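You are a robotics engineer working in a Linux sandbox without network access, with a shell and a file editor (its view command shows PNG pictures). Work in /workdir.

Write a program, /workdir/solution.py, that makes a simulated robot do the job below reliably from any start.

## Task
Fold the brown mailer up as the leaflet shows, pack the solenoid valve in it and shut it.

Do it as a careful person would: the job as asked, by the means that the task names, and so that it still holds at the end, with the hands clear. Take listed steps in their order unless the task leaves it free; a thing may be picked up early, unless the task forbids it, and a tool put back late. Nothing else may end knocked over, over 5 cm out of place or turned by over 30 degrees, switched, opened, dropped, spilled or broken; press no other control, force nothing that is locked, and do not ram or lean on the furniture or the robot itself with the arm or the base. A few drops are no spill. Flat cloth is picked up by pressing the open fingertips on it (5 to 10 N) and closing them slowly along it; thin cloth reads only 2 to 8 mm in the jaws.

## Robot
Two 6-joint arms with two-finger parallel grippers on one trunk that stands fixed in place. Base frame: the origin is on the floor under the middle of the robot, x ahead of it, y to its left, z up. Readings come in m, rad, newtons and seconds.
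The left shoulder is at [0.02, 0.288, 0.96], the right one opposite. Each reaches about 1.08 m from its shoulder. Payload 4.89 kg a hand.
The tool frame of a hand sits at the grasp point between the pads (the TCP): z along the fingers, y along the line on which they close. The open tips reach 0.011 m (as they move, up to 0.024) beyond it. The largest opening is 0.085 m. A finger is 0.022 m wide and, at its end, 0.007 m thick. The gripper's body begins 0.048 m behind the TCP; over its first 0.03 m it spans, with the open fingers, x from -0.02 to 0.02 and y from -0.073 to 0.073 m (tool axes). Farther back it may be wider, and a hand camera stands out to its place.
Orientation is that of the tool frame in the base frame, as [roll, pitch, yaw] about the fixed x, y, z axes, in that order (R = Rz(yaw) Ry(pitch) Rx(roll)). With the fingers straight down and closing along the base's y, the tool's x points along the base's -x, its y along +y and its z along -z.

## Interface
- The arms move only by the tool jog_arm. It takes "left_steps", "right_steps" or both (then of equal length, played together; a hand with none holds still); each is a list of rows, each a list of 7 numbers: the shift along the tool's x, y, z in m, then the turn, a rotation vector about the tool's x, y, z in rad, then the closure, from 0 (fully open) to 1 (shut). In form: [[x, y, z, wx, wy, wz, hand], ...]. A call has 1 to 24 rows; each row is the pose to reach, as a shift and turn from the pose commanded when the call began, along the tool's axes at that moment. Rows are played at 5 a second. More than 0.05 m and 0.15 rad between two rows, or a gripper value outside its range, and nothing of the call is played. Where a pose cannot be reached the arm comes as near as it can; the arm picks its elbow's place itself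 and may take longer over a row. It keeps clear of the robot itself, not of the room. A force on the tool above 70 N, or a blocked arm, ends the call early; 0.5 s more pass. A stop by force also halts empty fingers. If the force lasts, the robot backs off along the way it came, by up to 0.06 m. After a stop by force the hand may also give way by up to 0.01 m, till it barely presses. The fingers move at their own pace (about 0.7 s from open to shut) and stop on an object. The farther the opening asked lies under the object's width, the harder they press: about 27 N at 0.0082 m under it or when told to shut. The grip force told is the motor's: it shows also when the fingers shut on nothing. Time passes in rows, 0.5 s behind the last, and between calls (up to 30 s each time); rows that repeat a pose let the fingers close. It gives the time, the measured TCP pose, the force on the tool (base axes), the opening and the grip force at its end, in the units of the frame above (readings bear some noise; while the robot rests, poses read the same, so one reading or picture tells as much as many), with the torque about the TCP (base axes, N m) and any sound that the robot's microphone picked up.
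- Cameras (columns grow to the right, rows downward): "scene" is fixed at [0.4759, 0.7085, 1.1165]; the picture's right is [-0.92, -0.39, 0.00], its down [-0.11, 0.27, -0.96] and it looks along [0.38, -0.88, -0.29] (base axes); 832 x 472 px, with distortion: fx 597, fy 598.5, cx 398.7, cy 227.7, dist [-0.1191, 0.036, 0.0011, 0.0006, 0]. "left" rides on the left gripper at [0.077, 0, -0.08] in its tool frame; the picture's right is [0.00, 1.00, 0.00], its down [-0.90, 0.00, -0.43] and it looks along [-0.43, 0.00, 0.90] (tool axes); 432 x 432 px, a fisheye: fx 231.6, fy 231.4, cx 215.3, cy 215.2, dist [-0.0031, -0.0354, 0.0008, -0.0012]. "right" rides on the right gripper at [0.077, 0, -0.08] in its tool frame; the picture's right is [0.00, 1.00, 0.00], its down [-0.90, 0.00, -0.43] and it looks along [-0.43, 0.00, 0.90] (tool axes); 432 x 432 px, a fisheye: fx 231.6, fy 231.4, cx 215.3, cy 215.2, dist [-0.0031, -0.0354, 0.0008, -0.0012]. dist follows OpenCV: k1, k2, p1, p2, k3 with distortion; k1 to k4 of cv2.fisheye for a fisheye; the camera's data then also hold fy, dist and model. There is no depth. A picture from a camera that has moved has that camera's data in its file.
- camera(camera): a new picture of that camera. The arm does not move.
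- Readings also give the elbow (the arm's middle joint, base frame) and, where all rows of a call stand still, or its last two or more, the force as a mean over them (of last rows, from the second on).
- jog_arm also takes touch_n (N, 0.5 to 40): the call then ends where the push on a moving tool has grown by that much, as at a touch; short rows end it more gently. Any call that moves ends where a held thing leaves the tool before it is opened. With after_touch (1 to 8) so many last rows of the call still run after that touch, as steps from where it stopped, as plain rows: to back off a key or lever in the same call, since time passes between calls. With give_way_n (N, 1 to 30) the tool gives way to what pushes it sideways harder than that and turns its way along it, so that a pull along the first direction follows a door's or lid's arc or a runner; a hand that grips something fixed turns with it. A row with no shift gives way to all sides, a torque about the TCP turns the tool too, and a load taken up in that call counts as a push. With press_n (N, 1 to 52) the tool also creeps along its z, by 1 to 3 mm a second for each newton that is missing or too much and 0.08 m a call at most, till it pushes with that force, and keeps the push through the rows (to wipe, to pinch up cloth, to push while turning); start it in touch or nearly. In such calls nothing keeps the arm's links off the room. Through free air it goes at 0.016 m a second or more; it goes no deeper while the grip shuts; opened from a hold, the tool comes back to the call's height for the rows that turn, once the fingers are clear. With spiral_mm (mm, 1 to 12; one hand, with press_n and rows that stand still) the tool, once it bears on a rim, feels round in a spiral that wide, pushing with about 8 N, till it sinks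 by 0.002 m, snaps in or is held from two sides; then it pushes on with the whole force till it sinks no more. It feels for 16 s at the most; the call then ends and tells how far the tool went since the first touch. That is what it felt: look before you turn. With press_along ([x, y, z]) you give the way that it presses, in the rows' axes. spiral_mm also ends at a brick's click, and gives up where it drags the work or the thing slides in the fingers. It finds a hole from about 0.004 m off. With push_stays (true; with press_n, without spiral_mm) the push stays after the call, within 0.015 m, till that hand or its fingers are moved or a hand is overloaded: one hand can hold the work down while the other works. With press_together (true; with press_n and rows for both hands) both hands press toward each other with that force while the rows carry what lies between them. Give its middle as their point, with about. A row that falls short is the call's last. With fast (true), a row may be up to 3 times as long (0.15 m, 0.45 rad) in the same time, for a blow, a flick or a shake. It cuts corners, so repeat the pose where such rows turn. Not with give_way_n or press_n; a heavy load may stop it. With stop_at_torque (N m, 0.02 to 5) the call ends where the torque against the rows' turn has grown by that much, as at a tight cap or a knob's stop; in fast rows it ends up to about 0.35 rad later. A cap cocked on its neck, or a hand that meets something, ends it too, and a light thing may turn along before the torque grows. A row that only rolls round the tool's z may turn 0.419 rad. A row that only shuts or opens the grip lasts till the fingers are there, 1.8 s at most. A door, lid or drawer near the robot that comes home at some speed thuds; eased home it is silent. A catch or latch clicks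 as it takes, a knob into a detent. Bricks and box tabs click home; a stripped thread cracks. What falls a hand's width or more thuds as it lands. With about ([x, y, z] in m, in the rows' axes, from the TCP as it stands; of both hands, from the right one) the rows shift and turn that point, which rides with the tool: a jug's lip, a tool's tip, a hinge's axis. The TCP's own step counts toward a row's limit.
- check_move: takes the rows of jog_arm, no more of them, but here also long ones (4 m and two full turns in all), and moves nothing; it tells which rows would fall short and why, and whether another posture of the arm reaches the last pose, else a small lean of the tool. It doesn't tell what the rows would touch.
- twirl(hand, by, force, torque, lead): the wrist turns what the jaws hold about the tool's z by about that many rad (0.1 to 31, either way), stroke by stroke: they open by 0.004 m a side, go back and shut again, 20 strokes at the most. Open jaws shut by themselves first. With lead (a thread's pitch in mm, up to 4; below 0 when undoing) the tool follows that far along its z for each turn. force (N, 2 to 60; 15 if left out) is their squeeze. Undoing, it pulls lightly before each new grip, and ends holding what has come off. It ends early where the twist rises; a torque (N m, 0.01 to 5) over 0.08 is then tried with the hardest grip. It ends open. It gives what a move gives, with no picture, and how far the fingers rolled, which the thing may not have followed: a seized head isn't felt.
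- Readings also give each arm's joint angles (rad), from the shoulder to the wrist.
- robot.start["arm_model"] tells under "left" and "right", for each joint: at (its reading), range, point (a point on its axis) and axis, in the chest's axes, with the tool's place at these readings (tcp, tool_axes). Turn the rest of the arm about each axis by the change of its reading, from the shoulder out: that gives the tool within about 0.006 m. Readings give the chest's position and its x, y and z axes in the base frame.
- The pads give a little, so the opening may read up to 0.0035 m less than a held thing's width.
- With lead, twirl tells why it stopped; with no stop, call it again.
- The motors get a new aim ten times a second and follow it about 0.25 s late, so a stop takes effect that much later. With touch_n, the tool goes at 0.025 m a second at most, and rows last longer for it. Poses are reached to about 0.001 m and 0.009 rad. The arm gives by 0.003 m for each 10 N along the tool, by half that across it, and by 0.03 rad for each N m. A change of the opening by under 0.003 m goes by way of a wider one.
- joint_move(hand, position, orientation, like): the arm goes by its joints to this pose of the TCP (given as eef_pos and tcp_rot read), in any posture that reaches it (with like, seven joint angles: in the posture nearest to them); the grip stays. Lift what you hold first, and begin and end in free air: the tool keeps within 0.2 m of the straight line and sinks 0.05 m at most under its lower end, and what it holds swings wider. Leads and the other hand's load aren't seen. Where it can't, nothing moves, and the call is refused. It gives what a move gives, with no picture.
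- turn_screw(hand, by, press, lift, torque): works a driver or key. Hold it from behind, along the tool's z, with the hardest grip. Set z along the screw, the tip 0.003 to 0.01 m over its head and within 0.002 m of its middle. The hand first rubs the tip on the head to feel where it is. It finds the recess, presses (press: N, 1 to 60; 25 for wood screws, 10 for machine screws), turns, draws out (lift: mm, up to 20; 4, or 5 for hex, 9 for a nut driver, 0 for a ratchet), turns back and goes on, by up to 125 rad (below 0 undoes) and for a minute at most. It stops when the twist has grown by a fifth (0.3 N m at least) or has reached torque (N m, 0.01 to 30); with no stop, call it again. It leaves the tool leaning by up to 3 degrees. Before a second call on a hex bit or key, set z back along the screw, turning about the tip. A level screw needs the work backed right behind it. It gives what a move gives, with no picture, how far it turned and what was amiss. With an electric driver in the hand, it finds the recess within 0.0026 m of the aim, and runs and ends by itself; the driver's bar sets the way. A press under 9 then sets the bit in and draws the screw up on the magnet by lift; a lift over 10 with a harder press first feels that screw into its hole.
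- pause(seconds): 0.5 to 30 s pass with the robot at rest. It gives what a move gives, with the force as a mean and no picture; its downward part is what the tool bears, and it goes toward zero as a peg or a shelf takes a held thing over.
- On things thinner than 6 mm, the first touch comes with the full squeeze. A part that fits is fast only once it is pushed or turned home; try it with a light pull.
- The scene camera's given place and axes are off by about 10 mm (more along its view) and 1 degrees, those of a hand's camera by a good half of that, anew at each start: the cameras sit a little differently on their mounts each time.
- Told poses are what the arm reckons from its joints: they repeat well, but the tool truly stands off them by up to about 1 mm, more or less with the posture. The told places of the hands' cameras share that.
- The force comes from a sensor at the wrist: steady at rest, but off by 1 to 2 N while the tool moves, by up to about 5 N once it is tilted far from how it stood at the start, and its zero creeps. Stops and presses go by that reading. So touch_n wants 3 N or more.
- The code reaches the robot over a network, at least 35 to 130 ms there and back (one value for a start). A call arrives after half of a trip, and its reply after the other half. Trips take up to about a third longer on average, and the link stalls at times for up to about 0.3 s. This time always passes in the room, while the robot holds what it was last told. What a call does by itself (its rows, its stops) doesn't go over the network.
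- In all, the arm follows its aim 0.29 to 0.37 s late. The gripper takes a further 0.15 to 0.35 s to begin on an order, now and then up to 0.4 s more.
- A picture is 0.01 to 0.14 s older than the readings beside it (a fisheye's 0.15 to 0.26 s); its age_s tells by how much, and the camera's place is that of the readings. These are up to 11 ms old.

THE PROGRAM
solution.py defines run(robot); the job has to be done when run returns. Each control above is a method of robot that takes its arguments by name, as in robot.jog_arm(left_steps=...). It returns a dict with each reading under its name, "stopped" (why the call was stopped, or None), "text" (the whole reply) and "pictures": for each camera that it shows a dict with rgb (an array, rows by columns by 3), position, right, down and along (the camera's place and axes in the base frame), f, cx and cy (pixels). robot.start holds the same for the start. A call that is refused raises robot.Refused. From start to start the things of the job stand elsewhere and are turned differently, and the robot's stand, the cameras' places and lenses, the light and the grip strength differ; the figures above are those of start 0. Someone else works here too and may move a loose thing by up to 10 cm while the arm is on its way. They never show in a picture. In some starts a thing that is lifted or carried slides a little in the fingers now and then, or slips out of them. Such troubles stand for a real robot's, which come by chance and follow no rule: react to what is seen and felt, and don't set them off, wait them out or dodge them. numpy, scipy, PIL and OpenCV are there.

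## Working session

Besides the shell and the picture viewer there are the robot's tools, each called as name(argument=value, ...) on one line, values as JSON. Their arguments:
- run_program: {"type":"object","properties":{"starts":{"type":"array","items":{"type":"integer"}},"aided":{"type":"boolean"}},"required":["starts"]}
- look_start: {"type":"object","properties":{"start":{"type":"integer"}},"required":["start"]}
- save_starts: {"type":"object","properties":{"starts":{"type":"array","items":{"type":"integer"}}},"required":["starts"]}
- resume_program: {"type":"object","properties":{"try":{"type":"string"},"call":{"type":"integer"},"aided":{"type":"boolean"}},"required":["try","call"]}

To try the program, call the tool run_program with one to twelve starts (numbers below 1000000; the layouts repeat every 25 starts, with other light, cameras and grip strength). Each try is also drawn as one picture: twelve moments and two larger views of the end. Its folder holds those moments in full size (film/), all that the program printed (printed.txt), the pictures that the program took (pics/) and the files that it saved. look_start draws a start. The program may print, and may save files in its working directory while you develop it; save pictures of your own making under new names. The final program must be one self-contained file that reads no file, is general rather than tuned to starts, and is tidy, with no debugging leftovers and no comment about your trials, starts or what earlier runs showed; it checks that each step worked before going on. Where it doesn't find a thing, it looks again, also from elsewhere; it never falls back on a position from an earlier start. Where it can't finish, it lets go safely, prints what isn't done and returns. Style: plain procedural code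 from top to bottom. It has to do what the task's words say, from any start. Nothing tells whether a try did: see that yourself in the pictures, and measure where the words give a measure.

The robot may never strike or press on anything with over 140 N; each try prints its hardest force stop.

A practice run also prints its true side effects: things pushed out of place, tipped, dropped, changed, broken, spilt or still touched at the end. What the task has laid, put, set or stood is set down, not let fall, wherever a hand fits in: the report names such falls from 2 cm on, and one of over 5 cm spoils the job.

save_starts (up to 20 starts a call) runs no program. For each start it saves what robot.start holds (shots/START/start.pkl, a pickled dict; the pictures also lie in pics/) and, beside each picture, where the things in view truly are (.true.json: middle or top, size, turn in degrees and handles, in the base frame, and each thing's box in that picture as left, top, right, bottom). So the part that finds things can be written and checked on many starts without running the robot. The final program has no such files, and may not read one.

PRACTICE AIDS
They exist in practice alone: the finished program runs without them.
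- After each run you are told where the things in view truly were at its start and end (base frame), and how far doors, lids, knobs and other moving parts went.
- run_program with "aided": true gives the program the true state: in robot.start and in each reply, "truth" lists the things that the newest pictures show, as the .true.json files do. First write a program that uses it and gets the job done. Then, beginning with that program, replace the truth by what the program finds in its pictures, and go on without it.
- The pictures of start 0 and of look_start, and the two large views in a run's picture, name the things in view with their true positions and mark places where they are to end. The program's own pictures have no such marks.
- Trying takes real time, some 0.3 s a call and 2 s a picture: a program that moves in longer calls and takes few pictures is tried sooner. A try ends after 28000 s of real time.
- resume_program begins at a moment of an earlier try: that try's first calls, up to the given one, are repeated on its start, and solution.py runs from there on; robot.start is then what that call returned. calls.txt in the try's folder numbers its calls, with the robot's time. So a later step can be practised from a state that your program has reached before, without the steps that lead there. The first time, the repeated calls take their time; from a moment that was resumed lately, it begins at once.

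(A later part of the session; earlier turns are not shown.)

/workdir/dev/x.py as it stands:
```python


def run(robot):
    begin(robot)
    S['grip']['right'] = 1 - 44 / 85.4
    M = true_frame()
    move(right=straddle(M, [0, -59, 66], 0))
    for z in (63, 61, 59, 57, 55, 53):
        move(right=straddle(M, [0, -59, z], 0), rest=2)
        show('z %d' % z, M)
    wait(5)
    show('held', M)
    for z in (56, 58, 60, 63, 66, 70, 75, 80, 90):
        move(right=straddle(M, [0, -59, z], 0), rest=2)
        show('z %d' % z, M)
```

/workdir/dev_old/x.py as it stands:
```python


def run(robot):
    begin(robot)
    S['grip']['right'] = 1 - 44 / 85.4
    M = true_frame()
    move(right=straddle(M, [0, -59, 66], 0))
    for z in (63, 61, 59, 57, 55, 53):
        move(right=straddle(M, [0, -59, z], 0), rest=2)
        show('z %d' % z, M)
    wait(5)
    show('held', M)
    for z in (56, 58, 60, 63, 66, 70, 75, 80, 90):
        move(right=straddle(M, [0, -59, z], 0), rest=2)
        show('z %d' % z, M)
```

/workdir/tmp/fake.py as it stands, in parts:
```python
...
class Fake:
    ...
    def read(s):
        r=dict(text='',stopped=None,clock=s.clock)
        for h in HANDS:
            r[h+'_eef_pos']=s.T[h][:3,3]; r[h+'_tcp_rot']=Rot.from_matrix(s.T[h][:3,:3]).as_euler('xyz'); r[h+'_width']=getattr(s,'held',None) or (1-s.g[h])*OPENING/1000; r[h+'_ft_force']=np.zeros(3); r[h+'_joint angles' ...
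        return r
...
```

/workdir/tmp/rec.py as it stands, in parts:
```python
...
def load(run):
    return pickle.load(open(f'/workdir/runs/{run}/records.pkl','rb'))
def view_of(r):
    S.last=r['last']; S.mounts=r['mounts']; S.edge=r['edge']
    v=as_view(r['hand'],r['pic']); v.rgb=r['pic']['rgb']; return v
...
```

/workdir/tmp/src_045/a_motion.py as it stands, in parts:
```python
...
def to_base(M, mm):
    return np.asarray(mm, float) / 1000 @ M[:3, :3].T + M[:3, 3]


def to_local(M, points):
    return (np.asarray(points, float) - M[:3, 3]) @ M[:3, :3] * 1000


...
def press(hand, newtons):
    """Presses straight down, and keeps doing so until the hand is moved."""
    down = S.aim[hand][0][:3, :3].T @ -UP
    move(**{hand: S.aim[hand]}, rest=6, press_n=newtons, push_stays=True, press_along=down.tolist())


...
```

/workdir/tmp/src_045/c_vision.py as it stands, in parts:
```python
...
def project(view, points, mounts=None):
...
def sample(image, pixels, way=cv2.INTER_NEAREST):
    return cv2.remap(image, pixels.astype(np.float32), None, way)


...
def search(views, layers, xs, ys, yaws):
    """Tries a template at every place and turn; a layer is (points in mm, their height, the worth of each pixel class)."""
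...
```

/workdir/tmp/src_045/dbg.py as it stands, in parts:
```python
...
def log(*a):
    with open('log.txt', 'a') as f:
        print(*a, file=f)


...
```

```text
truly, at the end (base frame, m): brown mailer middle [0.789, -0.03, 0.741], turned 35.0 degrees; solenoid valve middle [0.772, -0.4, 0.753], turned 90.0 degrees; brown mailer inside top [0.787, -0.027, 0.743], turned 35.0 degrees; brown mailer left front ear middle [0.741, -0.161, 0.741], turned to -0.0 degrees (shut 90.0, open 0.0); brown mailer tuck flap middle [0.655, 0.165, 0.741], turned to -0.0 degrees (shut 90.0, open 0.0); brown mailer right lid wing middle [0.781, 0.161, 0.741], turned to 0.0 degrees (shut 90.0, open 0.0); brown mailer lid middle [0.698, 0.103, 0.741], turned to -0.0 degrees (shut 90.0, open 0.0); brown mailer left inner wall middle [0.639, -0.134, 0.741], turned to 0.0 degrees (shut 90.0, open 0.0); brown mailer left wall top middle [0.664, -0.116, 0.741], turned to 0.0 degrees (shut 90.0, open 0.0); brown mailer left outer wall middle [0.69, -0.099, 0.741], turned to -0.0 degrees (shut 90.0, open 0.0); brown mailer front wall middle [0.836, -0.097, 0.741], turned to 0.0 degrees (shut 90.0, open 0.0); brown mailer right back ear middle [0.838, 0.1, 0.741], turned to 0.0 degrees (shut 90.0, open 0.0); brown mailer back wall middle [0.743, 0.037, 0.741], turned to -0.0 degrees (shut 90.0, open 0.0); brown mailer left lid wing middle [0.613, 0.046, 0.741], turned to 0.0 degrees (shut 90.0, open 0.0); brown mailer right outer wall middle [0.889, 0.038, 0.741], turned to -0.0 degrees (shut 90.0, open 0.0); brown mailer left back ear middle [0.651, -0.029, 0.741], turned to 0.0 degrees (shut 90.0, open 0.0)
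truly, parts that move: brown mailer tuck flap turns from 90 (shut) to 0 (open) degrees: -0 at the start, -0 to -0 on the way, -0 at the end; brown mailer left lid wing turns from 90 (shut) to 0 (open) degrees: 0 at the start, 0 to 0 on the way, 0 at the end; brown mailer lid turns from 90 (shut) to 0 (open) degrees: -0 at the start, -0 to -0 on the way, -0 at the end; brown mailer left front ear turns from 90 (shut) to 0 (open) degrees: -0 at the start, -0 to -0 on the way, -0 at the end; brown mailer left back ear turns from 90 (shut) to 0 (open) degrees: 0 at the start, 0 to 0 on the way, 0 at the end; brown mailer left inner wall turns from 90 (shut) to 0 (open) degrees: 0 at the start, 0 to 0 on the way, 0 at the end; brown mailer back wall turns from 90 (shut) to 0 (open) degrees: -0 at the start, -0 to -0 on the way, -0 at the end; brown mailer right lid wing turns from 90 (shut) to 0 (open) degrees: 0 at the start, 0 to 0 on the way, 0 at the end

start 55: the program ran to its end; ended at 95 s after 70 calls; force stops 0; side effects: none; picture: runs/047_start55/film.png
truly, at the start (base frame, m): brown mailer middle [0.745, 0.013, 0.741], turned -48.0 degrees; solenoid valve middle [0.851, -0.205, 0.753], turned -155.0 degrees; brown mailer inside top [0.748, 0.016, 0.743], turned -48.0 degrees; brown mailer left inner wall middle [0.623, 0.149, 0.741], turned to 0.0 degrees (shut 90.0, open 0.0); brown mailer left wall top middle [0.643, 0.126, 0.741], turned to 0.0 degrees (shut 90.0, open 0.0); brown mailer left outer wall middle [0.664, 0.103, 0.741], turned to -0.0 degrees (shut 90.0, open 0.0); brown mailer left back ear middle [0.728, 0.151, 0.741], turned to 0.0 degrees (shut 90.0, open 0.0); brown mailer left front ear middle [0.609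, 0.044, 0.741], turned to -0.0 degrees (shut 90.0, open 0.0); brown mailer left lid wing middle [0.797, 0.197, 0.741], turned to 0.0 degrees (shut 90.0, open 0.0); brown mailer back wall middle [0.805, 0.068, 0.741], turned to -0.0 degrees (shut 90.0, open 0.0); brown mailer front wall middle [0.684, -0.041, 0.741], turned to 0.0 degrees (shut 90.0, open 0.0); brown mailer lid middle [0.865, 0.121, 0.741], turned to -0.0 degrees (shut 90.0, open 0.0); brown mailer right front ear middle [0.761, -0.125, 0.741], turned to -0.0 degrees (shut 90.0, open 0.0); brown mailer tuck flap middle [0.921, 0.172, 0.741], turned to -0.0 degrees (shut 90.0, open 0.0)
truly, at the end (base frame, m): brown mailer middle [0.745, 0.013, 0.741], turned -48.0 degrees; solenoid valve middle [0.722, -0.4, 0.753], turned 90.0 degrees; brown mailer inside top [0.748, 0.016, 0.743], turned -48.0 degrees; brown mailer left inner wall middle [0.623, 0.149, 0.741], turned to 0.0 degrees (shut 90.0, open 0.0); brown mailer left back ear middle [0.728, 0.151, 0.741], turned to 0.0 degrees (shut 90.0, open 0.0); brown mailer left wall top middle [0.643, 0.126, 0.741], turned to -0.0 degrees (shut 90.0, open 0.0); brown mailer right front ear middle [0.761, -0.125, 0.741], turned to -0.0 degrees (shut 90.0, open 0.0); brown mailer left lid wing middle [0.797, 0.198, 0.742], turned to 0.0 degrees (shut 90.0, open 0.0); brown mailer left outer wall middle [0.664, 0.103, 0.741], turned to 0.0 degrees (shut 90.0, open 0.0); brown mailer right inner wall middle [0.866, -0.122, 0.741], turned to 0.0 degrees (shut 90.0, open 0.0); brown mailer left front ear middle [0.609, 0.044, 0.741], turned to -0.0 degrees (shut 90.0, open 0.0); brown mailer right wall top middle [0.846, -0.1, 0.741], turned to 0.0 degrees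 (shut 90.0, open 0.0); brown mailer right outer wall middle [0.825, -0.077, 0.741], turned to 0.0 degrees (shut 90.0, open 0.0); brown mailer back wall middle [0.805, 0.068, 0.741], turned to 0.0 degrees (shut 90.0, open 0.0); brown mailer lid middle [0.865, 0.121, 0.742], turned to 0.0 degrees (shut 90.0, open 0.0); brown mailer front wall middle [0.684, -0.041, 0.741], turned to -0.0 degrees (shut 90.0, open 0.0)
truly, parts that move: brown mailer left inner wall turns from 90 (shut) to 0 (open) degrees: 0 at the start, 0 to 0 on the way, 0 at the end; brown mailer left wall top turns from 90 (shut) to 0 (open) degrees: 0 at the start, 0 to 0 on the way, -0 at the end; brown mailer left outer wall turns from 90 (shut) to 0 (open) degrees: -0 at the start, -0 to -0 on the way, 0 at the end; brown mailer left back ear turns from 90 (shut) to 0 (open) degrees: 0 at the start, 0 to 0 on the way, 0 at the end; brown mailer left front ear turns from 90 (shut) to 0 (open) degrees: -0 at the start, -0 to -0 on the way, -0 at the end; brown mailer left lid wing turns from 90 (shut) to 0 (open) degrees: 0 at the start, 0 to 0 on the way, 0 at the end; brown mailer back wall turns from 90 (shut) to 0 (open) degrees: -0 at the start, -0 to -0 on the way, 0 at the end; brown mailer front wall turns from 90 (shut) to 0 (open) degrees: 0 at the start, 0 to 0 on the way, -0 at the end

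start 56: the program ran to its end; ended at 95 s after 70 calls; force stops 0; side effects: none; picture: runs/047_start56/film.png
truly, at the start (base frame, m): brown mailer middle [0.727, 0.037, 0.741], turned -63.0 degrees; solenoid valve middle [0.938, -0.218, 0.753], turned 97.0 degrees; brown mailer inside top [0.731, 0.039, 0.743], turned -63.0 degrees; brown mailer left inner wall middle [0.645, 0.199, 0.741], turned to 0.0 degrees (shut 90.0, open 0.0); brown mailer left wall top middle [0.658, 0.172, 0.741], turned to 0.0 degrees (shut 90.0, open 0.0); brown mailer left back ear middle [0.747, 0.175, 0.741], turned to 0.0 degrees (shut 90.0, open 0.0); brown mailer left outer wall middle [0.672, 0.145, 0.741], turned to -0.0 degrees (shut 90.0, open 0.0); brown mailer left lid wing middle [0.826, 0.201, 0.741], turned to 0.0 degrees (shut 90.0, open 0.0); brown mailer left front ear middle [0.604, 0.102, 0.741], turned to -0.0 degrees (shut 90.0, open 0.0); brown mailer back wall middle [0.8, 0.074, 0.741], turned to -0.0 degrees (shut 90.0, open 0.0); brown mailer lid middle [0.871, 0.11, 0.741], turned to -0.0 degrees (shut 90.0, open 0.0); brown mailer right front ear middle [0.707, -0.1, 0.741], turned to -0.0 degrees (shut 90.0, open 0.0); brown mailer tuck flap middle [0.939, 0.145, 0.741], turned to -0.0 degrees (shut 90.0, open 0.0); brown mailer front wall middle [0.655, 0.0, 0.741], turned to 0.0 degrees (shut 90.0, open 0.0); brown mailer right wall top middle [0.796, -0.098, 0.741], turned to 0.0 degrees (shut 90.0, open 0.0); brown mailer right inner wall middle [0.81, -0.125, 0.741], turned to 0.0 degrees (shut 90.0, open 0.0)
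truly, at the end (base frame, m): brown mailer middle [0.727, 0.037, 0.741], turned -63.0 degrees; solenoid valve middle [0.724, -0.401, 0.753], turned 90.0 degrees; brown mailer inside top [0.731, 0.039, 0.743], turned -63.0 degrees; brown mailer left inner wall middle [0.645, 0.199, 0.741], turned to 0.0 degrees (shut 90.0, open 0.0); brown mailer left wall top middle [0.658, 0.172, 0.741], turned to 0.0 degrees (shut 90.0, open 0.0); brown mailer left outer wall middle [0.672, 0.145, 0.741], turned to -0.0 degrees (shut 90.0, open 0.0); brown mailer left back ear middle [0.747, 0.175, 0.741], turned to 0.0 degrees (shut 90.0, open 0.0); brown mailer left front ear middle [0.604, 0.102, 0.741], turned to -0.0 degrees (shut 90.0, open 0.0); brown mailer right inner wall middle [0.81, -0.125, 0.741], turned to 0.0 degrees (shut 90.0, open 0.0); brown mailer left lid wing middle [0.826, 0.201, 0.741], turned to 0.0 degrees (shut 90.0, open 0.0); brown mailer right front ear middle [0.707, -0.1, 0.741], turned to -0.0 degrees (shut 90.0, open 0.0); brown mailer right wall top middle [0.796, -0.098, 0.741], turned to 0.0 degrees (shut 90.0, open 0.0); brown mailer right outer wall middle [0.782, -0.071, 0.741], turned to -0.0 degrees (shut 90.0, open 0.0); brown mailer back wall middle [0.8, 0.074, 0.741], turned to -0.0 degrees (shut 90.0, open 0.0); brown mailer front wall middle [0.655, 0.0, 0.741], turned to 0.0 degrees (shut 90.0, open 0.0); brown mailer lid middle [0.871, 0.11, 0.741], turned to -0.0 degrees (shut 90.0, open 0.0)
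truly, parts that move: brown mailer left inner wall turns from 90 (shut) to 0 (open) degrees: 0 at the start, 0 to 0 on the way, 0 at the end; brown mailer left wall top turns from 90 (shut) to 0 (open) degrees: 0 at the start, 0 to 0 on the way, 0 at the end; brown mailer left back ear turns from 90 (shut) to 0 (open) degrees: 0 at the start, 0 to 0 on the way, 0 at the end; brown mailer left outer wall turns from 90 (shut) to 0 (open) degrees: -0 at the start, -0 to -0 on the way, -0 at the end; brown mailer left lid wing turns from 90 (shut) to 0 (open) degrees: 0 at the start, 0 to 0 on the way, 0 at the end; brown mailer left front ear turns from 90 (shut) to 0 (open) degrees: -0 at the start, -0 to -0 on the way, -0 at the end; brown mailer back wall turns from 90 (shut) to 0 (open) degrees: -0 at the start, -0 to -0 on the way, -0 at the end; brown mailer lid turns from 90 (shut) to 0 (open) degrees: -0 at the start, -0 to -0 on the way, -0 at the end

start 57: the program ran to its end; ended at 94 s after 70 calls; force stops 0; side effects: none; picture: runs/047_start57/film.png
truly, at the start (base frame, m): brown mailer middle [0.755, -0.081, 0.741], turned -88.0 degrees; solenoid valve middle [0.885, -0.391, 0.753], turned -27.0 degrees; brown mailer inside top [0.759, -0.081, 0.743], turned -88.0 degrees; brown mailer left front ear middle [0.67, 0.029, 0.741], turned to -0.0 degrees (shut 90.0, open 0.0); brown mailer left inner wall middle [0.747, 0.101, 0.741], turned to 0.0 degrees (shut 90.0, open 0.0); brown mailer left wall top middle [0.748, 0.071, 0.741], turned to 0.0 degrees (shut 90.0, open 0.0); brown mailer left outer wall middle [0.75, 0.04, 0.741], turned to -0.0 degrees (shut 90.0, open 0.0); brown mailer front wall middle [0.674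, -0.084, 0.741], turned to 0.0 degrees (shut 90.0, open 0.0); brown mailer left back ear middle [0.83, 0.036, 0.741], turned to 0.0 degrees (shut 90.0, open 0.0); brown mailer right front ear middle [0.68, -0.198, 0.741], turned to -0.0 degrees (shut 90.0, open 0.0); brown mailer back wall middle [0.836, -0.077, 0.741], turned to -0.0 degrees (shut 90.0, open 0.0); brown mailer right inner wall middle [0.763, -0.263, 0.741], turned to 0.0 degrees (shut 90.0, open 0.0); brown mailer left lid wing middle [0.913, 0.028, 0.741], turned to 0.0 degrees (shut 90.0, open 0.0); brown mailer right wall top middle [0.761, -0.232, 0.741], turned to 0.0 degrees (shut 90.0, open 0.0)
truly, at the end (base frame, m): brown mailer middle [0.755, -0.081, 0.741], turned -88.0 degrees; solenoid valve middle [0.772, -0.4, 0.753], turned -90.0 degrees; brown mailer inside top [0.759, -0.081, 0.743], turned -88.0 degrees; brown mailer right inner wall middle [0.763, -0.263, 0.741], turned to 0.0 degrees (shut 90.0, open 0.0); brown mailer right wall top middle [0.761, -0.232, 0.741], turned to 0.0 degrees (shut 90.0, open 0.0); brown mailer right outer wall middle [0.76, -0.202, 0.741], turned to -0.0 degrees (shut 90.0, open 0.0); brown mailer right back ear middle [0.84, -0.191, 0.741], turned to 0.0 degrees (shut 90.0, open 0.0); brown mailer right front ear middle [0.68, -0.198, 0.741], turned to -0.0 degrees (shut 90.0, open 0.0); brown mailer right lid wing middle [0.921, -0.176, 0.741], turned to 0.0 degrees (shut 90.0, open 0.0); brown mailer left inner wall middle [0.747, 0.101, 0.741], turned to 0.0 degrees (shut 90.0, open 0.0); brown mailer left wall top middle [0.748, 0.071, 0.741], turned to 0.0 degrees (shut 90.0, open 0.0); brown mailer back wall middle [0.836, -0.077, 0.741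], turned to -0.0 degrees (shut 90.0, open 0.0); brown mailer front wall middle [0.674, -0.084, 0.741], turned to 0.0 degrees (shut 90.0, open 0.0); brown mailer left outer wall middle [0.75, 0.04, 0.741], turned to -0.0 degrees (shut 90.0, open 0.0); brown mailer left front ear middle [0.67, 0.029, 0.741], turned to -0.0 degrees (shut 90.0, open 0.0); brown mailer lid middle [0.916, -0.074, 0.741], turned to -0.0 degrees (shut 90.0, open 0.0)
truly, parts that move: brown mailer left front ear turns from 90 (shut) to 0 (open) degrees: -0 at the start, -0 to -0 on the way, -0 at the end; brown mailer left inner wall turns from 90 (shut) to 0 (open) degrees: 0 at the start, 0 to 0 on the way, 0 at the end; brown mailer left wall top turns from 90 (shut) to 0 (open) degrees: 0 at the start, 0 to 0 on the way, 0 at the end; brown mailer left outer wall turns from 90 (shut) to 0 (open) degrees: -0 at the start, -0 to -0 on the way, -0 at the end; brown mailer front wall turns from 90 (shut) to 0 (open) degrees: 0 at the start, 0 to 0 on the way, 0 at the end; brown mailer left back ear turns from 90 (shut) to 0 (open) degrees: 0 at the start, 0 to 0 on the way, 0 at the end; brown mailer right front ear turns from 90 (shut) to 0 (open) degrees: -0 at the start, -0 to -0 on the way, -0 at the end; brown mailer back wall turns from 90 (shut) to 0 (open) degrees: -0 at the start, -0 to -0 on the way, -0 at the end

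start 58: the program ran to its end; ended at 96 s after 70 calls; force stops 0; side effects: none; picture: runs/047_start58/film.png
truly, at the start (base frame, m): brown mailer middle [0.751, 0.125, 0.741], turned -102.0 degrees; solenoid valve middle [0.817, -0.196, 0.753], turned 111.0 degrees; brown mailer inside top [0.755, 0.124, 0.743], turned -102.0 degrees; brown mailer left front ear middle [0.696, 0.252, 0.741], turned to -0.0 degrees (shut 90.0, open 0.0); brown mailer front wall middle [0.671, 0.142, 0.741], turned to 0.0 degrees (shut 90.0, open 0.0); brown mailer left outer wall middle [0.776, 0.243, 0.741], turned to -0.0 degrees (shut 90.0, open 0.0); brown mailer left wall top middle [0.782, 0.273, 0.741], turned to 0.0 degrees (shut 90.0, open 0.0); brown mailer left inner wall middle [0.789, 0.303, 0.741], turned to 0.0 degrees (shut 90.0, open 0.0); brown mailer right inner wall middle [0.712, -0.054, 0.741], turned to 0.0 degrees (shut 90.0, open 0.0); brown mailer right wall top middle [0.719, -0.024, 0.741], turned to 0.0 degrees (shut 90.0, open 0.0); brown mailer right front ear middle [0.649, 0.03, 0.741], turned to -0.0 degrees (shut 90.0, open 0.0); brown mailer left back ear middle [0.853, 0.219, 0.741], turned to 0.0 degrees (shut 90.0, open 0.0); brown mailer right outer wall middle [0.725, 0.006, 0.741], turned to -0.0 degrees (shut 90.0, open 0.0); brown mailer back wall middle [0.831, 0.107, 0.741], turned to -0.0 degrees (shut 90.0, open 0.0); brown mailer right back ear middle [0.805, -0.003, 0.741], turned to 0.0 degrees (shut 90.0, open 0.0); brown mailer left lid wing middle [0.931, 0.19, 0.741], turned to 0.0 degrees (shut 90.0, open 0.0)
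truly, at the end (base frame, m): brown mailer middle [0.751, 0.125, 0.741], turned -102.0 degrees; solenoid valve middle [0.773, -0.4, 0.753], turned 90.0 degrees; brown mailer inside top [0.755, 0.124, 0.743], turned -102.0 degrees; brown mailer left front ear middle [0.696, 0.252, 0.741], turned to -0.0 degrees (shut 90.0, open 0.0); brown mailer left wall top middle [0.782, 0.273, 0.741], turned to 0.0 degrees (shut 90.0, open 0.0); brown mailer left outer wall middle [0.776, 0.243, 0.741], turned to -0.0 degrees (shut 90.0, open 0.0); brown mailer left inner wall middle [0.789, 0.303, 0.741], turned to 0.0 degrees (shut 90.0, open 0.0); brown mailer front wall middle [0.671, 0.142, 0.741], turned to 0.0 degrees (shut 90.0, open 0.0); brown mailer left back ear middle [0.853, 0.219, 0.741], turned to 0.0 degrees (shut 90.0, open 0.0); brown mailer back wall middle [0.831, 0.107, 0.741], turned to -0.0 degrees (shut 90.0, open 0.0); brown mailer left lid wing middle [0.931, 0.19, 0.741], turned to 0.0 degrees (shut 90.0, open 0.0); brown mailer right front ear middle [0.649, 0.03, 0.741], turned to -0.0 degrees (shut 90.0, open 0.0); brown mailer right inner wall middle [0.712, -0.054, 0.741], turned to 0.0 degrees (shut 90.0, open 0.0); brown mailer right outer wall middle [0.725, 0.006, 0.741], turned to -0.0 degrees (shut 90.0, open 0.0); brown mailer lid middle [0.909, 0.091, 0.741], turned to -0.0 degrees (shut 90.0, open 0.0); brown mailer right wall top middle [0.719, -0.024, 0.741], turned to 0.0 degrees (shut 90.0, open 0.0)
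truly, parts that move: brown mailer left front ear turns from 90 (shut) to 0 (open) degrees: -0 at the start, -0 to -0 on the way, -0 at the end; brown mailer front wall turns from 90 (shut) to 0 (open) degrees: 0 at the start, 0 to 0 on the way, 0 at the end; brown mailer left outer wall turns from 90 (shut) to 0 (open) degrees: -0 at the start, -0 to -0 on the way, -0 at the end; brown mailer left wall top turns from 90 (shut) to 0 (open) degrees: 0 at the start, 0 to 0 on the way, 0 at the end; brown mailer left inner wall turns from 90 (shut) to 0 (open) degrees: 0 at the start, 0 to 0 on the way, 0 at the end; brown mailer right inner wall turns from 90 (shut) to 0 (open) degrees: 0 at the start, 0 to 0 on the way, 0 at the end; brown mailer right wall top turns from 90 (shut) to 0 (open) degrees: 0 at the start, 0 to 0 on the way, 0 at the end; brown mailer right front ear turns from 90 (shut) to 0 (open) degrees: -0 at the start, -0 to -0 on the way, -0 at the end

start 59: the program ran to its end; ended at 87 s after 61 calls; force stops 0; side effects: none; picture: runs/047_start59/film.png
truly, at the start (base frame, m): brown mailer middle [0.655, -0.272, 0.741], turned -88.0 degrees; solenoid valve middle [0.911, -0.48, 0.753], turned 37.0 degrees; brown mailer inside top [0.659, -0.272, 0.743], turned -88.0 degrees; brown mailer right front ear middle [0.58, -0.389, 0.741], turned to -0.0 degrees (shut 90.0, open 0.0); brown mailer left inner wall middle [0.648, -0.09, 0.741], turned to 0.0 degrees (shut 90.0, open 0.0); brown mailer left wall top middle [0.649, -0.12, 0.741], turned to 0.0 degrees (shut 90.0, open 0.0); brown mailer left front ear middle [0.571, -0.162, 0.741], turned to -0.0 degrees (shut 90.0, open 0.0); brown mailer left outer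 wall middle [0.65, -0.151, 0.741], turned to -0.0 degrees (shut 90.0, open 0.0); brown mailer right inner wall middle [0.663, -0.454, 0.741], turned to 0.0 degrees (shut 90.0, open 0.0); brown mailer right wall top middle [0.662, -0.424, 0.741], turned to 0.0 degrees (shut 90.0, open 0.0); brown mailer right outer wall middle [0.66, -0.393, 0.741], turned to -0.0 degrees (shut 90.0, open 0.0); brown mailer front wall middle [0.574, -0.275, 0.741], turned to -0.0 degrees (shut 90.0, open 0.0); brown mailer left back ear middle [0.731, -0.155, 0.741], turned to 0.0 degrees (shut 90.0, open 0.0); brown mailer right back ear middle [0.74, -0.382, 0.741], turned to 0.0 degrees (shut 90.0, open 0.0); brown mailer left lid wing middle [0.813, -0.163, 0.741], turned to 0.0 degrees (shut 90.0, open 0.0); brown mailer back wall middle [0.737, -0.268, 0.741], turned to -0.0 degrees (shut 90.0, open 0.0)
truly, at the end (base frame, m): brown mailer middle [0.655, -0.278, 0.742], turned -87.0 degrees; solenoid valve middle [0.719, -0.401, 0.756], turned 90.0 degrees; brown mailer inside top [0.659, -0.277, 0.743], turned -87.0 degrees; brown mailer left back ear middle [0.729, -0.16, 0.742], turned to 0.0 degrees (shut 90.0, open 0.0); brown mailer left lid wing middle [0.811, -0.166, 0.742], turned to 0.0 degrees (shut 90.0, open 0.0); brown mailer left outer wall middle [0.648, -0.157, 0.742], turned to -0.0 degrees (shut 90.0, open 0.0); brown mailer back wall middle [0.737, -0.273, 0.741], turned to -0.0 degrees (shut 90.0, open 0.0); brown mailer left wall top middle [0.646, -0.126, 0.742], turned to 0.0 degrees (shut 90.0, open 0.0); brown mailer lid middle [0.816, -0.268, 0.742], turned to 0.0 degrees (shut 90.0, open 0.0); brown mailer left inner wall middle [0.645, -0.096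, 0.742], turned to 0.0 degrees (shut 90.0, open 0.0); brown mailer left front ear middle [0.569, -0.169, 0.742], turned to 0.0 degrees (shut 90.0, open 0.0); brown mailer tuck flap middle [0.892, -0.264, 0.742], turned to -0.0 degrees (shut 90.0, open 0.0); brown mailer front wall middle [0.574, -0.282, 0.742], turned to -0.0 degrees (shut 90.0, open 0.0); brown mailer right back ear middle [0.742, -0.386, 0.741], turned to -0.0 degrees (shut 90.0, open 0.0); brown mailer right lid wing middle [0.823, -0.37, 0.742], turned to 0.0 degrees (shut 90.0, open 0.0); brown mailer right outer wall middle [0.662, -0.398, 0.741], turned to -0.0 degrees (shut 90.0, open 0.0)
truly, parts that move: brown mailer right front ear turns from 90 (shut) to 0 (open) degrees: -0 at the start, -0 to 0.1 on the way, 0.1 at the end; brown mailer left inner wall turns from 90 (shut) to 0 (open) degrees: 0 at the start, 0 to 0 on the way, 0 at the end; brown mailer left wall top turns from 90 (shut) to 0 (open) degrees: 0 at the start, 0 to 0 on the way, 0 at the end; brown mailer left front ear turns from 90 (shut) to 0 (open) degrees: -0 at the start, -0 to -0 on the way, 0 at the end; brown mailer left outer wall turns from 90 (shut) to 0 (open) degrees: -0 at the start, -0 to -0 on the way, -0 at the end; brown mailer right inner wall turns from 90 (shut) to 0 (open) degrees: 0 at the start, 0 to 0 on the way, -0 at the end; brown mailer right wall top turns from 90 (shut) to 0 (open) degrees: 0 at the start, 0 to 0.7 on the way, 0.2 at the end; brown mailer right outer wall turns from 90 (shut) to 0 (open) degrees: -0 at the start, -0.1 to -0 on the way, -0 at the end
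Not done the valve is not to be seen

start 60: the program ran to its end; ended at 84 s after 63 calls; force stops 0; side effects: none; picture: runs/047_start60/film.png
truly, at the start (base frame, m): brown mailer middle [0.742, -0.13, 0.741], turned -94.0 degrees; solenoid valve middle [0.853, -0.309, 0.753], turned 85.0 degrees; brown mailer inside top [0.746, -0.13, 0.743], turned -94.0 degrees; brown mailer right front ear middle [0.654, -0.237, 0.741], turned to -0.0 degrees (shut 90.0, open 0.0); brown mailer right inner wall middle [0.729, -0.312, 0.741], turned to 0.0 degrees (shut 90.0, open 0.0); brown mailer right wall top middle [0.731, -0.281, 0.741], turned to 0.0 degrees (shut 90.0, open 0.0); brown mailer right outer wall middle [0.733, -0.251, 0.741], turned to -0.0 degrees (shut 90.0, open 0.0); brown mailer left front ear middle [0.67, -0.011, 0.741], turned to -0.0 degrees (shut 90.0, open 0.0); brown mailer left inner wall middle [0.754, 0.052, 0.741], turned to 0.0 degrees (shut 90.0, open 0.0); brown mailer left wall top middle [0.752, 0.022, 0.741], turned to 0.0 degrees (shut 90.0, open 0.0); brown mailer front wall middle [0.661, -0.124, 0.741], turned to 0.0 degrees (shut 90.0, open 0.0); brown mailer left outer wall middle [0.75, -0.009, 0.741], turned to -0.0 degrees (shut 90.0, open 0.0); brown mailer right back ear middle [0.814, -0.249, 0.741], turned to 0.0 degrees (shut 90.0, open 0.0); brown mailer left back ear middle [0.83, -0.022, 0.741], turned to 0.0 degrees (shut 90.0, open 0.0); brown mailer back wall middle [0.823, -0.136, 0.741], turned to -0.0 degrees (shut 90.0, open 0.0); brown mailer right lid wing middle [0.896, -0.243, 0.741], turned to 0.0 degrees (shut 90.0, open 0.0)
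truly, at the end (base frame, m): brown mailer middle [0.742, -0.13, 0.741], turned -94.0 degrees; solenoid valve middle [0.72, -0.383, 0.753], turned 90.0 degrees; brown mailer inside top [0.746, -0.13, 0.743], turned -94.0 degrees; brown mailer right inner wall middle [0.729, -0.312, 0.741], turned to 0.0 degrees (shut 90.0, open 0.0); brown mailer right wall top middle [0.731, -0.281, 0.741], turned to 0.0 degrees (shut 90.0, open 0.0); brown mailer right outer wall middle [0.733, -0.251, 0.741], turned to -0.0 degrees (shut 90.0, open 0.0); brown mailer right front ear middle [0.654, -0.237, 0.741], turned to -0.0 degrees (shut 90.0, open 0.0); brown mailer right back ear middle [0.814, -0.249, 0.741], turned to 0.0 degrees (shut 90.0, open 0.0); brown mailer right lid wing middle [0.896, -0.243, 0.741], turned to 0.0 degrees (shut 90.0, open 0.0); brown mailer front wall middle [0.661, -0.124, 0.741], turned to 0.0 degrees (shut 90.0, open 0.0); brown mailer back wall middle [0.823, -0.136, 0.741], turned to -0.0 degrees (shut 90.0, open 0.0); brown mailer lid middle [0.903, -0.141, 0.741], turned to -0.0 degrees (shut 90.0, open 0.0); brown mailer left front ear middle [0.67, -0.011, 0.741], turned to -0.0 degrees (shut 90.0, open 0.0); brown mailer left outer wall middle [0.75, -0.009, 0.741], turned to -0.0 degrees (shut 90.0, open 0.0); brown mailer tuck flap middle [0.979, -0.147, 0.741], turned to -0.0 degrees (shut 90.0, open 0.0); brown mailer left inner wall middle [0.754, 0.052, 0.741], turned to 0.0 degrees (shut 90.0, open 0.0)
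truly, parts that move: brown mailer right front ear turns from 90 (shut) to 0 (open) degrees: -0 at the start, -0 to -0 on the way, -0 at the end; brown mailer right inner wall turns from 90 (shut) to 0 (open) degrees: 0 at the start, 0 to 0 on the way, 0 at the end; brown mailer right wall top turns from 90 (shut) to 0 (open) degrees: 0 at the start, 0 to 0 on the way, 0 at the end; brown mailer right outer wall turns from 90 (shut) to 0 (open) degrees: -0 at the start, -0 to -0 on the way, -0 at the end; brown mailer left front ear turns from 90 (shut) to 0 (open) degrees: -0 at the start, -0 to -0 on the way, -0 at the end; brown mailer left inner wall turns from 90 (shut) to 0 (open) degrees: 0 at the start, 0 to 0 on the way, 0 at the end; brown mailer left wall top turns from 90 (shut) to 0 (open) degrees: 0 at the start, 0 to 0 on the way, 0 at the end; brown mailer front wall turns from 90 (shut) to 0 (open) degrees: 0 at the start, 0 to 0 on the way, 0 at the end
```

```bash
cd /workdir; python3 - <<'E'
import re,glob
for f in sorted(glob.glob('runs/047_start*/log.txt')):
    print('==',f.split('/')[1])
    prev=None
    for l in open(f):
        m=re.search(r'in tool \[([-\d.]+), ([-\d.]+), ([-\d.]+)\]',l)
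        if 'picked' in l and m: prev=[float(x) for x in m.groups()]; continue
        if '!' in l: print(l[:150].rstrip()); continue
        if m and 'released' not in l:
            c=[float(x) for x in m.groups()]
            if prev and max(abs(a-b) for a,b in zip(c,prev))>2.5: print(prev,'->',l[:170].rstrip())
            prev=c
        elif 'released' in l and m and ('tilt 0' not in l): print(l[:170].rstrip())
        elif 'score' in l and float(l.split()[-1])<0.7: print(l.rstrip())
E
```

```text
== 047_start36
== 047_start50
valve score 0.62
== 047_start51
== 047_start52
== 047_start53
== 047_start54
[-14.0, 1.0, 19.0] -> [27 38.7] (-60, 0, 78) in tool [6.0, 12.0, 140.0] z 13 tilt 0 yaw 92.0 w 55.6 F [1.0, 0.3, 0.9] T [-0.02, 0.18, -0.02]
== 047_start55
== 047_start56
== 047_start57
== 047_start58
== 047_start59
   ! 29 ['stopped in row 1 (right hand): the force on the tool changed by as much as was asked; the commanded pose now l'] ['l', array([ 1., -1., -0.]
valve score 0.64
valve score 0.55
   ! 49 ['stopped in row 1 (right hand): the force on the tool changed by as much as was asked; the commanded pose now l'] ['l', array([ 1., -1., -1.]
valve score 0.62
valve score 0.56
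valve score 0.48
valve score 0.54
valve score 0.53
== 047_start60
[-14.0, -0.0, 20.0] -> [62 83.5] (-60, 0, 78) in tool [18.0, -43.0, 136.0] z 13 tilt 0 yaw 90.0 w 56.0 F [0.1, 0.2, -1.0] T [-0.02, -0.02, 0.0]
```

```bash
cd /workdir && sed -n 4,16p runs/047_start54/log.txt | cut -c1-200; sed -n 20,30p runs/047_start54/calls.txt; echo; tail -12 runs/047_start60/log.txt | cut -c1-200; tail -9 runs/047_start60/calls.txt; echo; sed -n 4,30p runs/047_start36/log.txt | cut -c1-160
```

```text
valve score 0.83
[18 27s] gripped: box [0.789, -0.03, 0.741] y35  VALVE [-0.0, -1.0, 14.0] t0 | r -0,11,5.5 F0,-1,1 w30
[19 27.6] picked in tool [-15.0, 0.0, 20.0] z 28 tilt 0 yaw 90.0 w 30.0 F [0.6, 0.5, -1.8] T [-0.05, 0.14, -0.03]
[20 29.9] (40, 0, 15) in tool [-14.0, 1.0, 19.0] z 29 tilt 0 yaw 90.0 w 30.0 F [0.4, 0.8, -0.8] T [-0.12, 0.14, -0.04]
[21 30.9] (0, 0, 15) in tool [-14.0, -0.0, 20.0] z 28 tilt 0 yaw 90.0 w 30.0 F [0.1, 0.8, -0.9] T [-0.12, 0.09, -0.04]
[22 32.5] (-60, 0, 78) in tool [-14.0, -0.0, 20.0] z 91 tilt 0 yaw 90.0 w 30.0 F [0.6, 0.4, -0.8] T [-0.05, 0.15, -0.03]
[23 34.0] (-140, 0, 78) in tool [-14.0, 1.0, 19.0] z 92 tilt 0 yaw 90.0 w 30.0 F [0.3, 0.5, -0.7] T [-0.07, 0.14, -0.02]
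[27 38.7] (-60, 0, 78) in tool [6.0, 12.0, 140.0] z 13 tilt 0 yaw 92.0 w 55.6 F [1.0, 0.3, 0.9] T [-0.02, 0.18, -0.02]
[27 38.7] released in tool [6.0, 12.0, 140.0] z 13 tilt 0 yaw 92.0 w 55.6 F [1.0, 0.3, 0.9] T [-0.02, 0.18, -0.02]
valve score 0.89
valve score 0.82
[33 47s] gripped: box [0.789, -0.03, 0.741] y35  VALVE [-0.0, -1.0, 13.0] t0 | r -1,11,5.4 F1,-1,1 w30
[34 47.5] picked in tool [-14.0, 1.0, 19.0] z 28 tilt 0 yaw 90.0 w 30.0 F [0.5, 0.3, -1.0] T [-0.03, 0.17, -0.01]
20 29.9 s jog_arm
21 30.9 s jog_arm
22 32.5 s jog_arm
23 34.0 s jog_arm
24 34.0 s camera
25 35.5 s jog_arm
26 37.6 s jog_arm
27 38.7 s jog_arm
28 38.8 s camera
29 41.0 s jog_arm
30 41.0 s camera

[45 61.3] (0, 0, 78) in tool [-15.0, -0.0, 18.0] z 92 tilt 0 yaw 90.0 w 29.9 F [-0.5, 1.0, -2.3] T [-0.14, -0.02, -0.04]
[46 62.4] (0, 0, 40) in tool [-16.0, -0.0, 18.0] z 54 tilt 0 yaw 90.0 w 29.9 F [0.5, 0.1, -1.4] T [-0.01, 0.15, 0.01]
[48 65s] set down: box [0.742, -0.13, 0.741] y-94  VALVE [0.0, 3.0, 14.0] t0 | r 0,-10,4.1 F-0,1,0 w30
[50 68.1] released in tool [16.0, -0.0, 137.0] z 13 tilt 0 yaw 90.0 w 55.7 F [0.5, 0.3, -0.5] T [-0.04, 0.06, -0.01]
valve score 0.88
valve score 0.82
[56 76s] gripped: box [0.742, -0.13, 0.741] y-94  VALVE [-0.0, 0.0, 13.0] t0 | r -1,11,6.2 F0,-0,-0 w30
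[57 76.7] picked in tool [-13.0, 0.0, 19.0] z 28 tilt 0 yaw 90.0 w 29.9 F [-0.4, 0.2, -2.8] T [-0.01, -0.02, -0.01]
[58 77.8] (40, 0, 15) in tool [-13.0, 0.0, 19.0] z 29 tilt 0 yaw 90.0 w 29.9 F [0.2, 0.9, -2.8] T [-0.12, 0.07, -0.03]
[59 78.8] (0, 0, 15) in tool [-14.0, -0.0, 20.0] z 28 tilt 0 yaw 90.0 w 29.9 F [-0.1, -0.3, -2.2] T [0.06, 0.02, 0.01]
[62 83.5] (-60, 0, 78) in tool [18.0, -43.0, 136.0] z 13 tilt 0 yaw 90.0 w 56.0 F [0.1, 0.2, -1.0] T [-0.02, -0.02, 0.0]
[62 83.5] released in tool [18.0, -43.0, 136.0] z 13 tilt 0 yaw 90.0 w 56.0 F [0.1, 0.2, -1.0] T [-0.02, -0.02, 0.0]
55 73.5 s jog_arm
56 75.8 s jog_arm
57 76.7 s jog_arm
58 77.8 s jog_arm
59 78.8 s jog_arm
60 80.4 s jog_arm
61 82.5 s jog_arm
62 83.5 s jog_arm
63 83.6 s camera

valve score 0.81
[18 29s] gripped: box [0.838, 0.088, 0.741] y56  VALVE [1.0, -3.0, 13.0] t0 | r 0,11,5.9 F1,0,0 w30
[19 29.6] picked in tool [-16.0, 0.0, 20.0] z 28 tilt 0 yaw 123.0 w 30.0 F [-0.4, 0.3, -2.1] T [-0.04, -0.02, -0.01]
[20 32.8] (40, 0, 15) in tool [-15.0, 0.0, 20.0] z 28 tilt 0 yaw 90.0 w 30.0 F [-0.5, 0.3, -2.0] T [-0.03, 0.01, 0.0]
[21 34.0] (0, 0, 15) in tool [-16.0, 0.0, 20.0] z 28 tilt 0 yaw 90.0 w 30.0 F [-0.7, -0.4, -1.6] T [0.06, -0.04, 0.04]
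[22 35.5] (-60, 0, 78) in tool [-15.0, 0.0, 20.0] z 91 tilt 0 yaw 90.0 w 30.0 F [-0.5, -0.2, -2.3] T [0.07, -0.02, 0.03]
[23 37.1] (-140, 0, 78) in tool [-15.0, -0.0, 19.0] z 92 tilt 0 yaw 90.0 w 30.0 F [-0.3, -0.4, -2.2] T [0.08, 0.0, 0.03]
[25 39.0] (-60, 0, 78) in tool [-16.0, 0.0, 20.0] z 92 tilt 0 yaw 90.0 w 30.0 F [-1.0, 0.1, -2.5] T [0.01, -0.09, 0.01]
[26 40.3] (0, 0, 78) in tool [-16.0, 0.0, 20.0] z 91 tilt 0 yaw 90.0 w 30.0 F [-0.7, 0.8, -2.1] T [-0.09, -0.05, -0.01]
[27 41.5] (0, 0, 40) in tool [-15.0, 0.0, 20.0] z 53 tilt 0 yaw 90.0 w 30.0 F [-0.6, 0.1, -1.3] T [0.01, -0.02, 0.02]
[29 44s] set down: box [0.838, 0.088, 0.741] y56  VALVE [0.0, 3.0, 14.0] t0 | r 1,-11,6.0 F-0,-0,1 w30
[31 47.8] released in tool [16.0, 0.0, 137.0] z 13 tilt 0 yaw 90.0 w 56.3 F [-1.0, 0.0, -0.7] T [0.03, -0.13, 0.01]
valve score 0.90
valve score 0.82
[37 56s] gripped: box [0.838, 0.088, 0.741] y56  VALVE [-0.0, -2.0, 13.0] t0 | r -1,11,5.9 F-0,1,-0 w30
[38 57.1] picked in tool [-15.0, 1.0, 20.0] z 28 tilt 0 yaw 90.0 w 30.0 F [-0.9, 0.0, -2.2] T [0.04, -0.09, 0.01]
[39 58.3] (40, 0, 15) in tool [-15.0, 1.0, 20.0] z 29 tilt 0 yaw 90.0 w 30.0 F [-0.7, 0.4, -2.6] T [-0.03, -0.07, 0.0]
[40 59.5] (0, 0, 15) in tool [-15.0, 1.0, 19.0] z 29 tilt 0 yaw 90.0 w 30.0 F [-0.3, 0.0, -2.0] T [0.03, 0.0, 0.02]
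[41 61.0] (-60, 0, 78) in tool [-14.0, 1.0, 20.0] z 91 tilt 0 yaw 90.0 w 30.0 F [-1.0, -0.4, -2.2] T [0.07, -0.11, 0.03]
[42 62.6] (-140, 0, 78) in tool [-15.0, 1.0, 20.0] z 91 tilt 0 yaw 90.0 w 30.0 F [-0.6, -0.2, -2.1] T [0.07, -0.05, 0.03]
[44 64.3] (-60, 0, 78) in tool [-14.0, -0.0, 20.0] z 91 tilt 0 yaw 90.0 w 30.0 F [-0.7, 0.0, -2.3] T [0.01, -0.04, 0.01]
[45 65.7] (0, 0, 78) in tool [-15.0, -0.0, 19.0] z 92 tilt 1 yaw 90.0 w 30.0 F [-1.1, 0.4, -2.0] T [-0.03, -0.11, 0.0]
[46 66.9] (0, 0, 40) in tool [-14.0, 0.0, 19.0] z 54 tilt 0 yaw 90.0 w 30.0 F [-0.3, 0.3, -1.5] T [-0.02, 0.03, 0.0]
[48 69s] set down: box [0.838, 0.088, 0.741] y56  VALVE [0.0, 2.0, 14.0] t0 | r 1,-11,5.7 F0,-1,2 w30
[50 73.8] released in tool [16.0, 1.0, 135.0] z 13 tilt 0 yaw 90.0 w 56.3 F [-0.7, 0.4, -0.7] T [-0.03, -0.12, 0.0]
valve score 0.89
valve score 0.82
```

```bash
cd /workdir
cat > tmp/v1.py <<'E'
exec(open('/workdir/tmp/rec.py').read())
ims=[];cl=[]
pal=np.array([[0,0,0],[0,200,200],[90,60,30],[230,160,60],[200,200,200]],np.uint8)
for run in ('046_start29','046_start36','046_start40','046_start45','046_start47','046_start44'):
    rs=load(run)
    r=[r for r in rs if r['hand']=='right' and abs(to_local(r['mailer'],r['last']['right_eef_pos'])[0])<3 and 'left inner wall' in r['fold']] if 0 else [r for r in rs if r['mailer'] is not None and 'left inner wall' in r['fold'] and r['hand']=='right' and abs(to_local(r['mailer'],r['last']['right_eef_pos'])[0])<3]
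    r=r[0]; v=view_of(r)
    g=np.moveaxis(np.mgrid[-100:101:0.5, -60:61:0.5, 28:29],0,-1)[:,:,0].transpose(1,0,2)[::-1]
    px=project(v,to_base(r['mailer'],g))
    ims.append(sample(v.rgb,px,cv2.INTER_CUBIC)); cl.append(pal[sample(v.kind,px)])
im=np.vstack([np.hstack(ims[:3]),np.hstack(cl[:3]),np.hstack(ims[3:]),np.hstack(cl[3:])])
cv2.imwrite('/workdir/tmp/inside.png',cv2.cvtColor(im,cv2.COLOR_RGB2BGR))
E
python3 tmp/v1.py
```

```text
(no output)
```

View /workdir/tmp/inside.png

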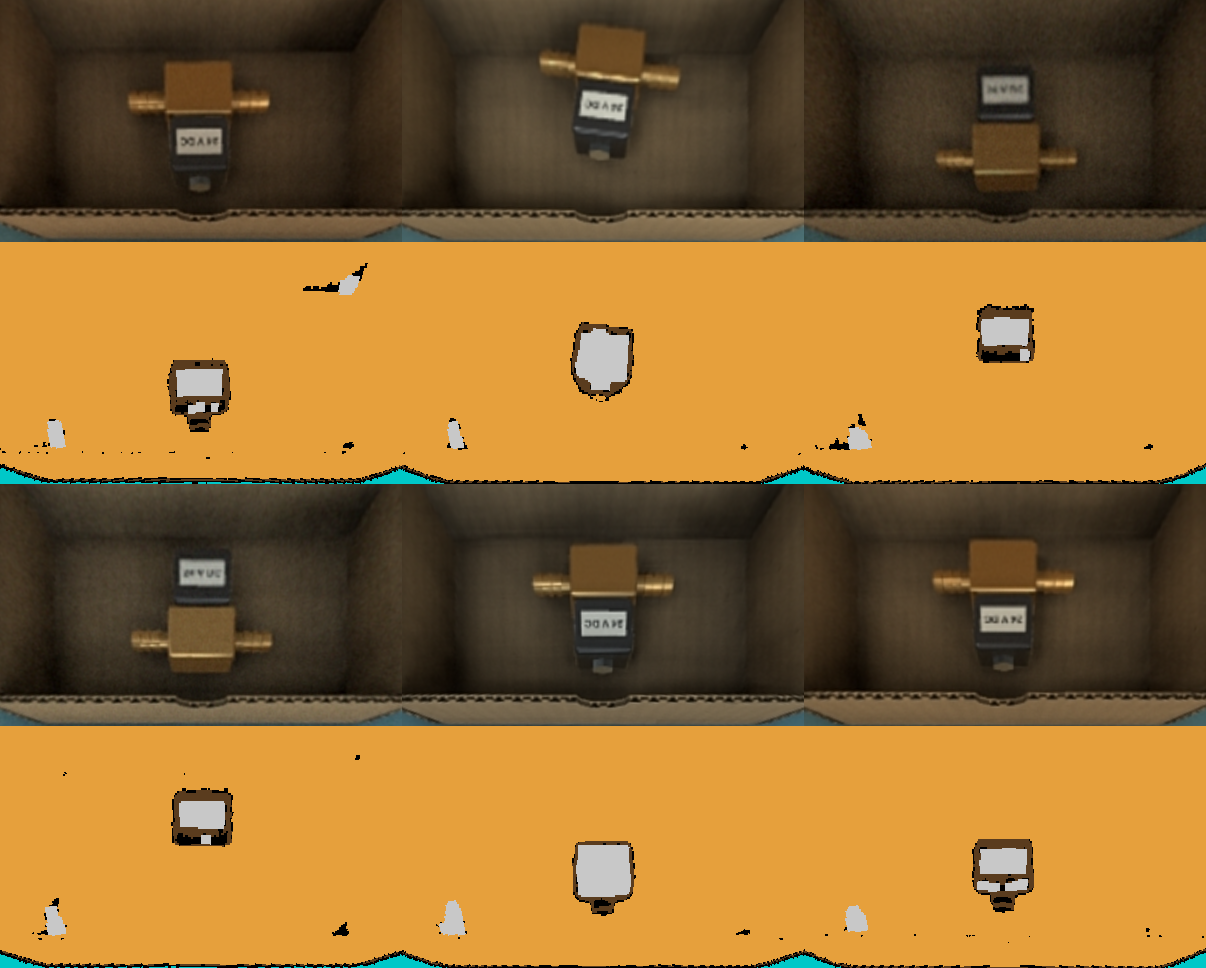

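```bash
cd /workdir && cat > tmp/v2.py <<'E'
exec(open('/workdir/tmp/rec.py').read())
import glob
ims=[]
for d in sorted(glob.glob('/workdir/runs/04[456]_*')):
    run=d.split('/')[-1]
    rs=load(run)
    r=[r for r in rs if r['mailer'] is not None and 'left inner wall' in r['fold'] and r['hand']=='right' and abs(to_local(r['mailer'],r['last']['right_eef_pos'])[0])<3]
    if not r: continue
    r=r[0]; v=view_of(r)
    g=np.moveaxis(np.mgrid[-84:85, -44:51, 28:29],0,-1)[:,:,0].transpose(1,0,2)[::-1]
    px=project(v,to_base(r['mailer'],g))
    w=sample(v.warm,px,cv2.INTER_LINEAR)
    print(run,np.round(np.percentile(w,[1,3,10,50,88,94,97]),2), end=' ;\n')
    ims.append(cv2.applyColorMap(np.uint8(np.clip(w/0.75,0,1)*255),cv2.COLORMAP_JET))
while len(ims)%7: ims.append(ims[0]*0)
cv2.imwrite('/workdir/tmp/inside.png',np.vstack([np.hstack(ims[i:i+7]) for i in range(0,len(ims),7)]))
E
python3 tmp/v2.py
```

```text
044_start2 [0.05 0.06 0.25 0.28 0.39 0.48 0.5 ] ;
044_start21 [0.06 0.09 0.27 0.31 0.42 0.51 0.54] ;
044_start22 [0.06 0.08 0.25 0.28 0.37 0.48 0.53] ;
044_start23 [0.06 0.08 0.26 0.3  0.4  0.49 0.52] ;
044_start7 [0.06 0.09 0.27 0.28 0.41 0.46 0.5 ] ;
045_start0 [0.07 0.08 0.26 0.3  0.42 0.45 0.5 ] ;
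045_start1 [0.06 0.08 0.26 0.29 0.4  0.5  0.53] ;
045_start10 [0.07 0.08 0.27 0.31 0.44 0.51 0.55] ;
045_start12 [0.07 0.09 0.26 0.3  0.41 0.46 0.5 ] ;
045_start13 [0.05 0.06 0.25 0.27 0.37 0.46 0.51] ;
045_start17 [0.06 0.08 0.26 0.31 0.41 0.5  0.55] ;
045_start3 [0.05 0.06 0.25 0.27 0.38 0.47 0.51] ;
045_start6 [0.06 0.07 0.26 0.28 0.39 0.48 0.53] ;
045_start8 [0.06 0.07 0.26 0.29 0.39 0.48 0.52] ;
045_start9 [0.06 0.07 0.25 0.28 0.38 0.47 0.52] ;
046_start29 [0.06 0.09 0.27 0.31 0.43 0.51 0.54] ;
046_start30 [0.07 0.08 0.25 0.29 0.38 0.46 0.52] ;
046_start36 [0.05 0.06 0.25 0.27 0.38 0.47 0.52] ;
046_start39 [0.06 0.07 0.25 0.28 0.38 0.47 0.51] ;
046_start40 [0.07 0.1  0.27 0.31 0.45 0.49 0.54] ;
046_start41 [0.06 0.08 0.26 0.29 0.39 0.48 0.52] ;
046_start43 [0.05 0.07 0.25 0.27 0.37 0.45 0.5 ] ;
046_start44 [0.06 0.08 0.26 0.29 0.4  0.51 0.53] ;
046_start45 [0.07 0.09 0.25 0.29 0.4  0.44 0.47] ;
046_start47 [0.05 0.07 0.25 0.28 0.38 0.47 0.51] ;
046_start48 [0.07 0.08 0.26 0.29 0.37 0.47 0.53] ;
046_start49 [0.06 0.07 0.25 0.28 0.38 0.47 0.51] ;
```

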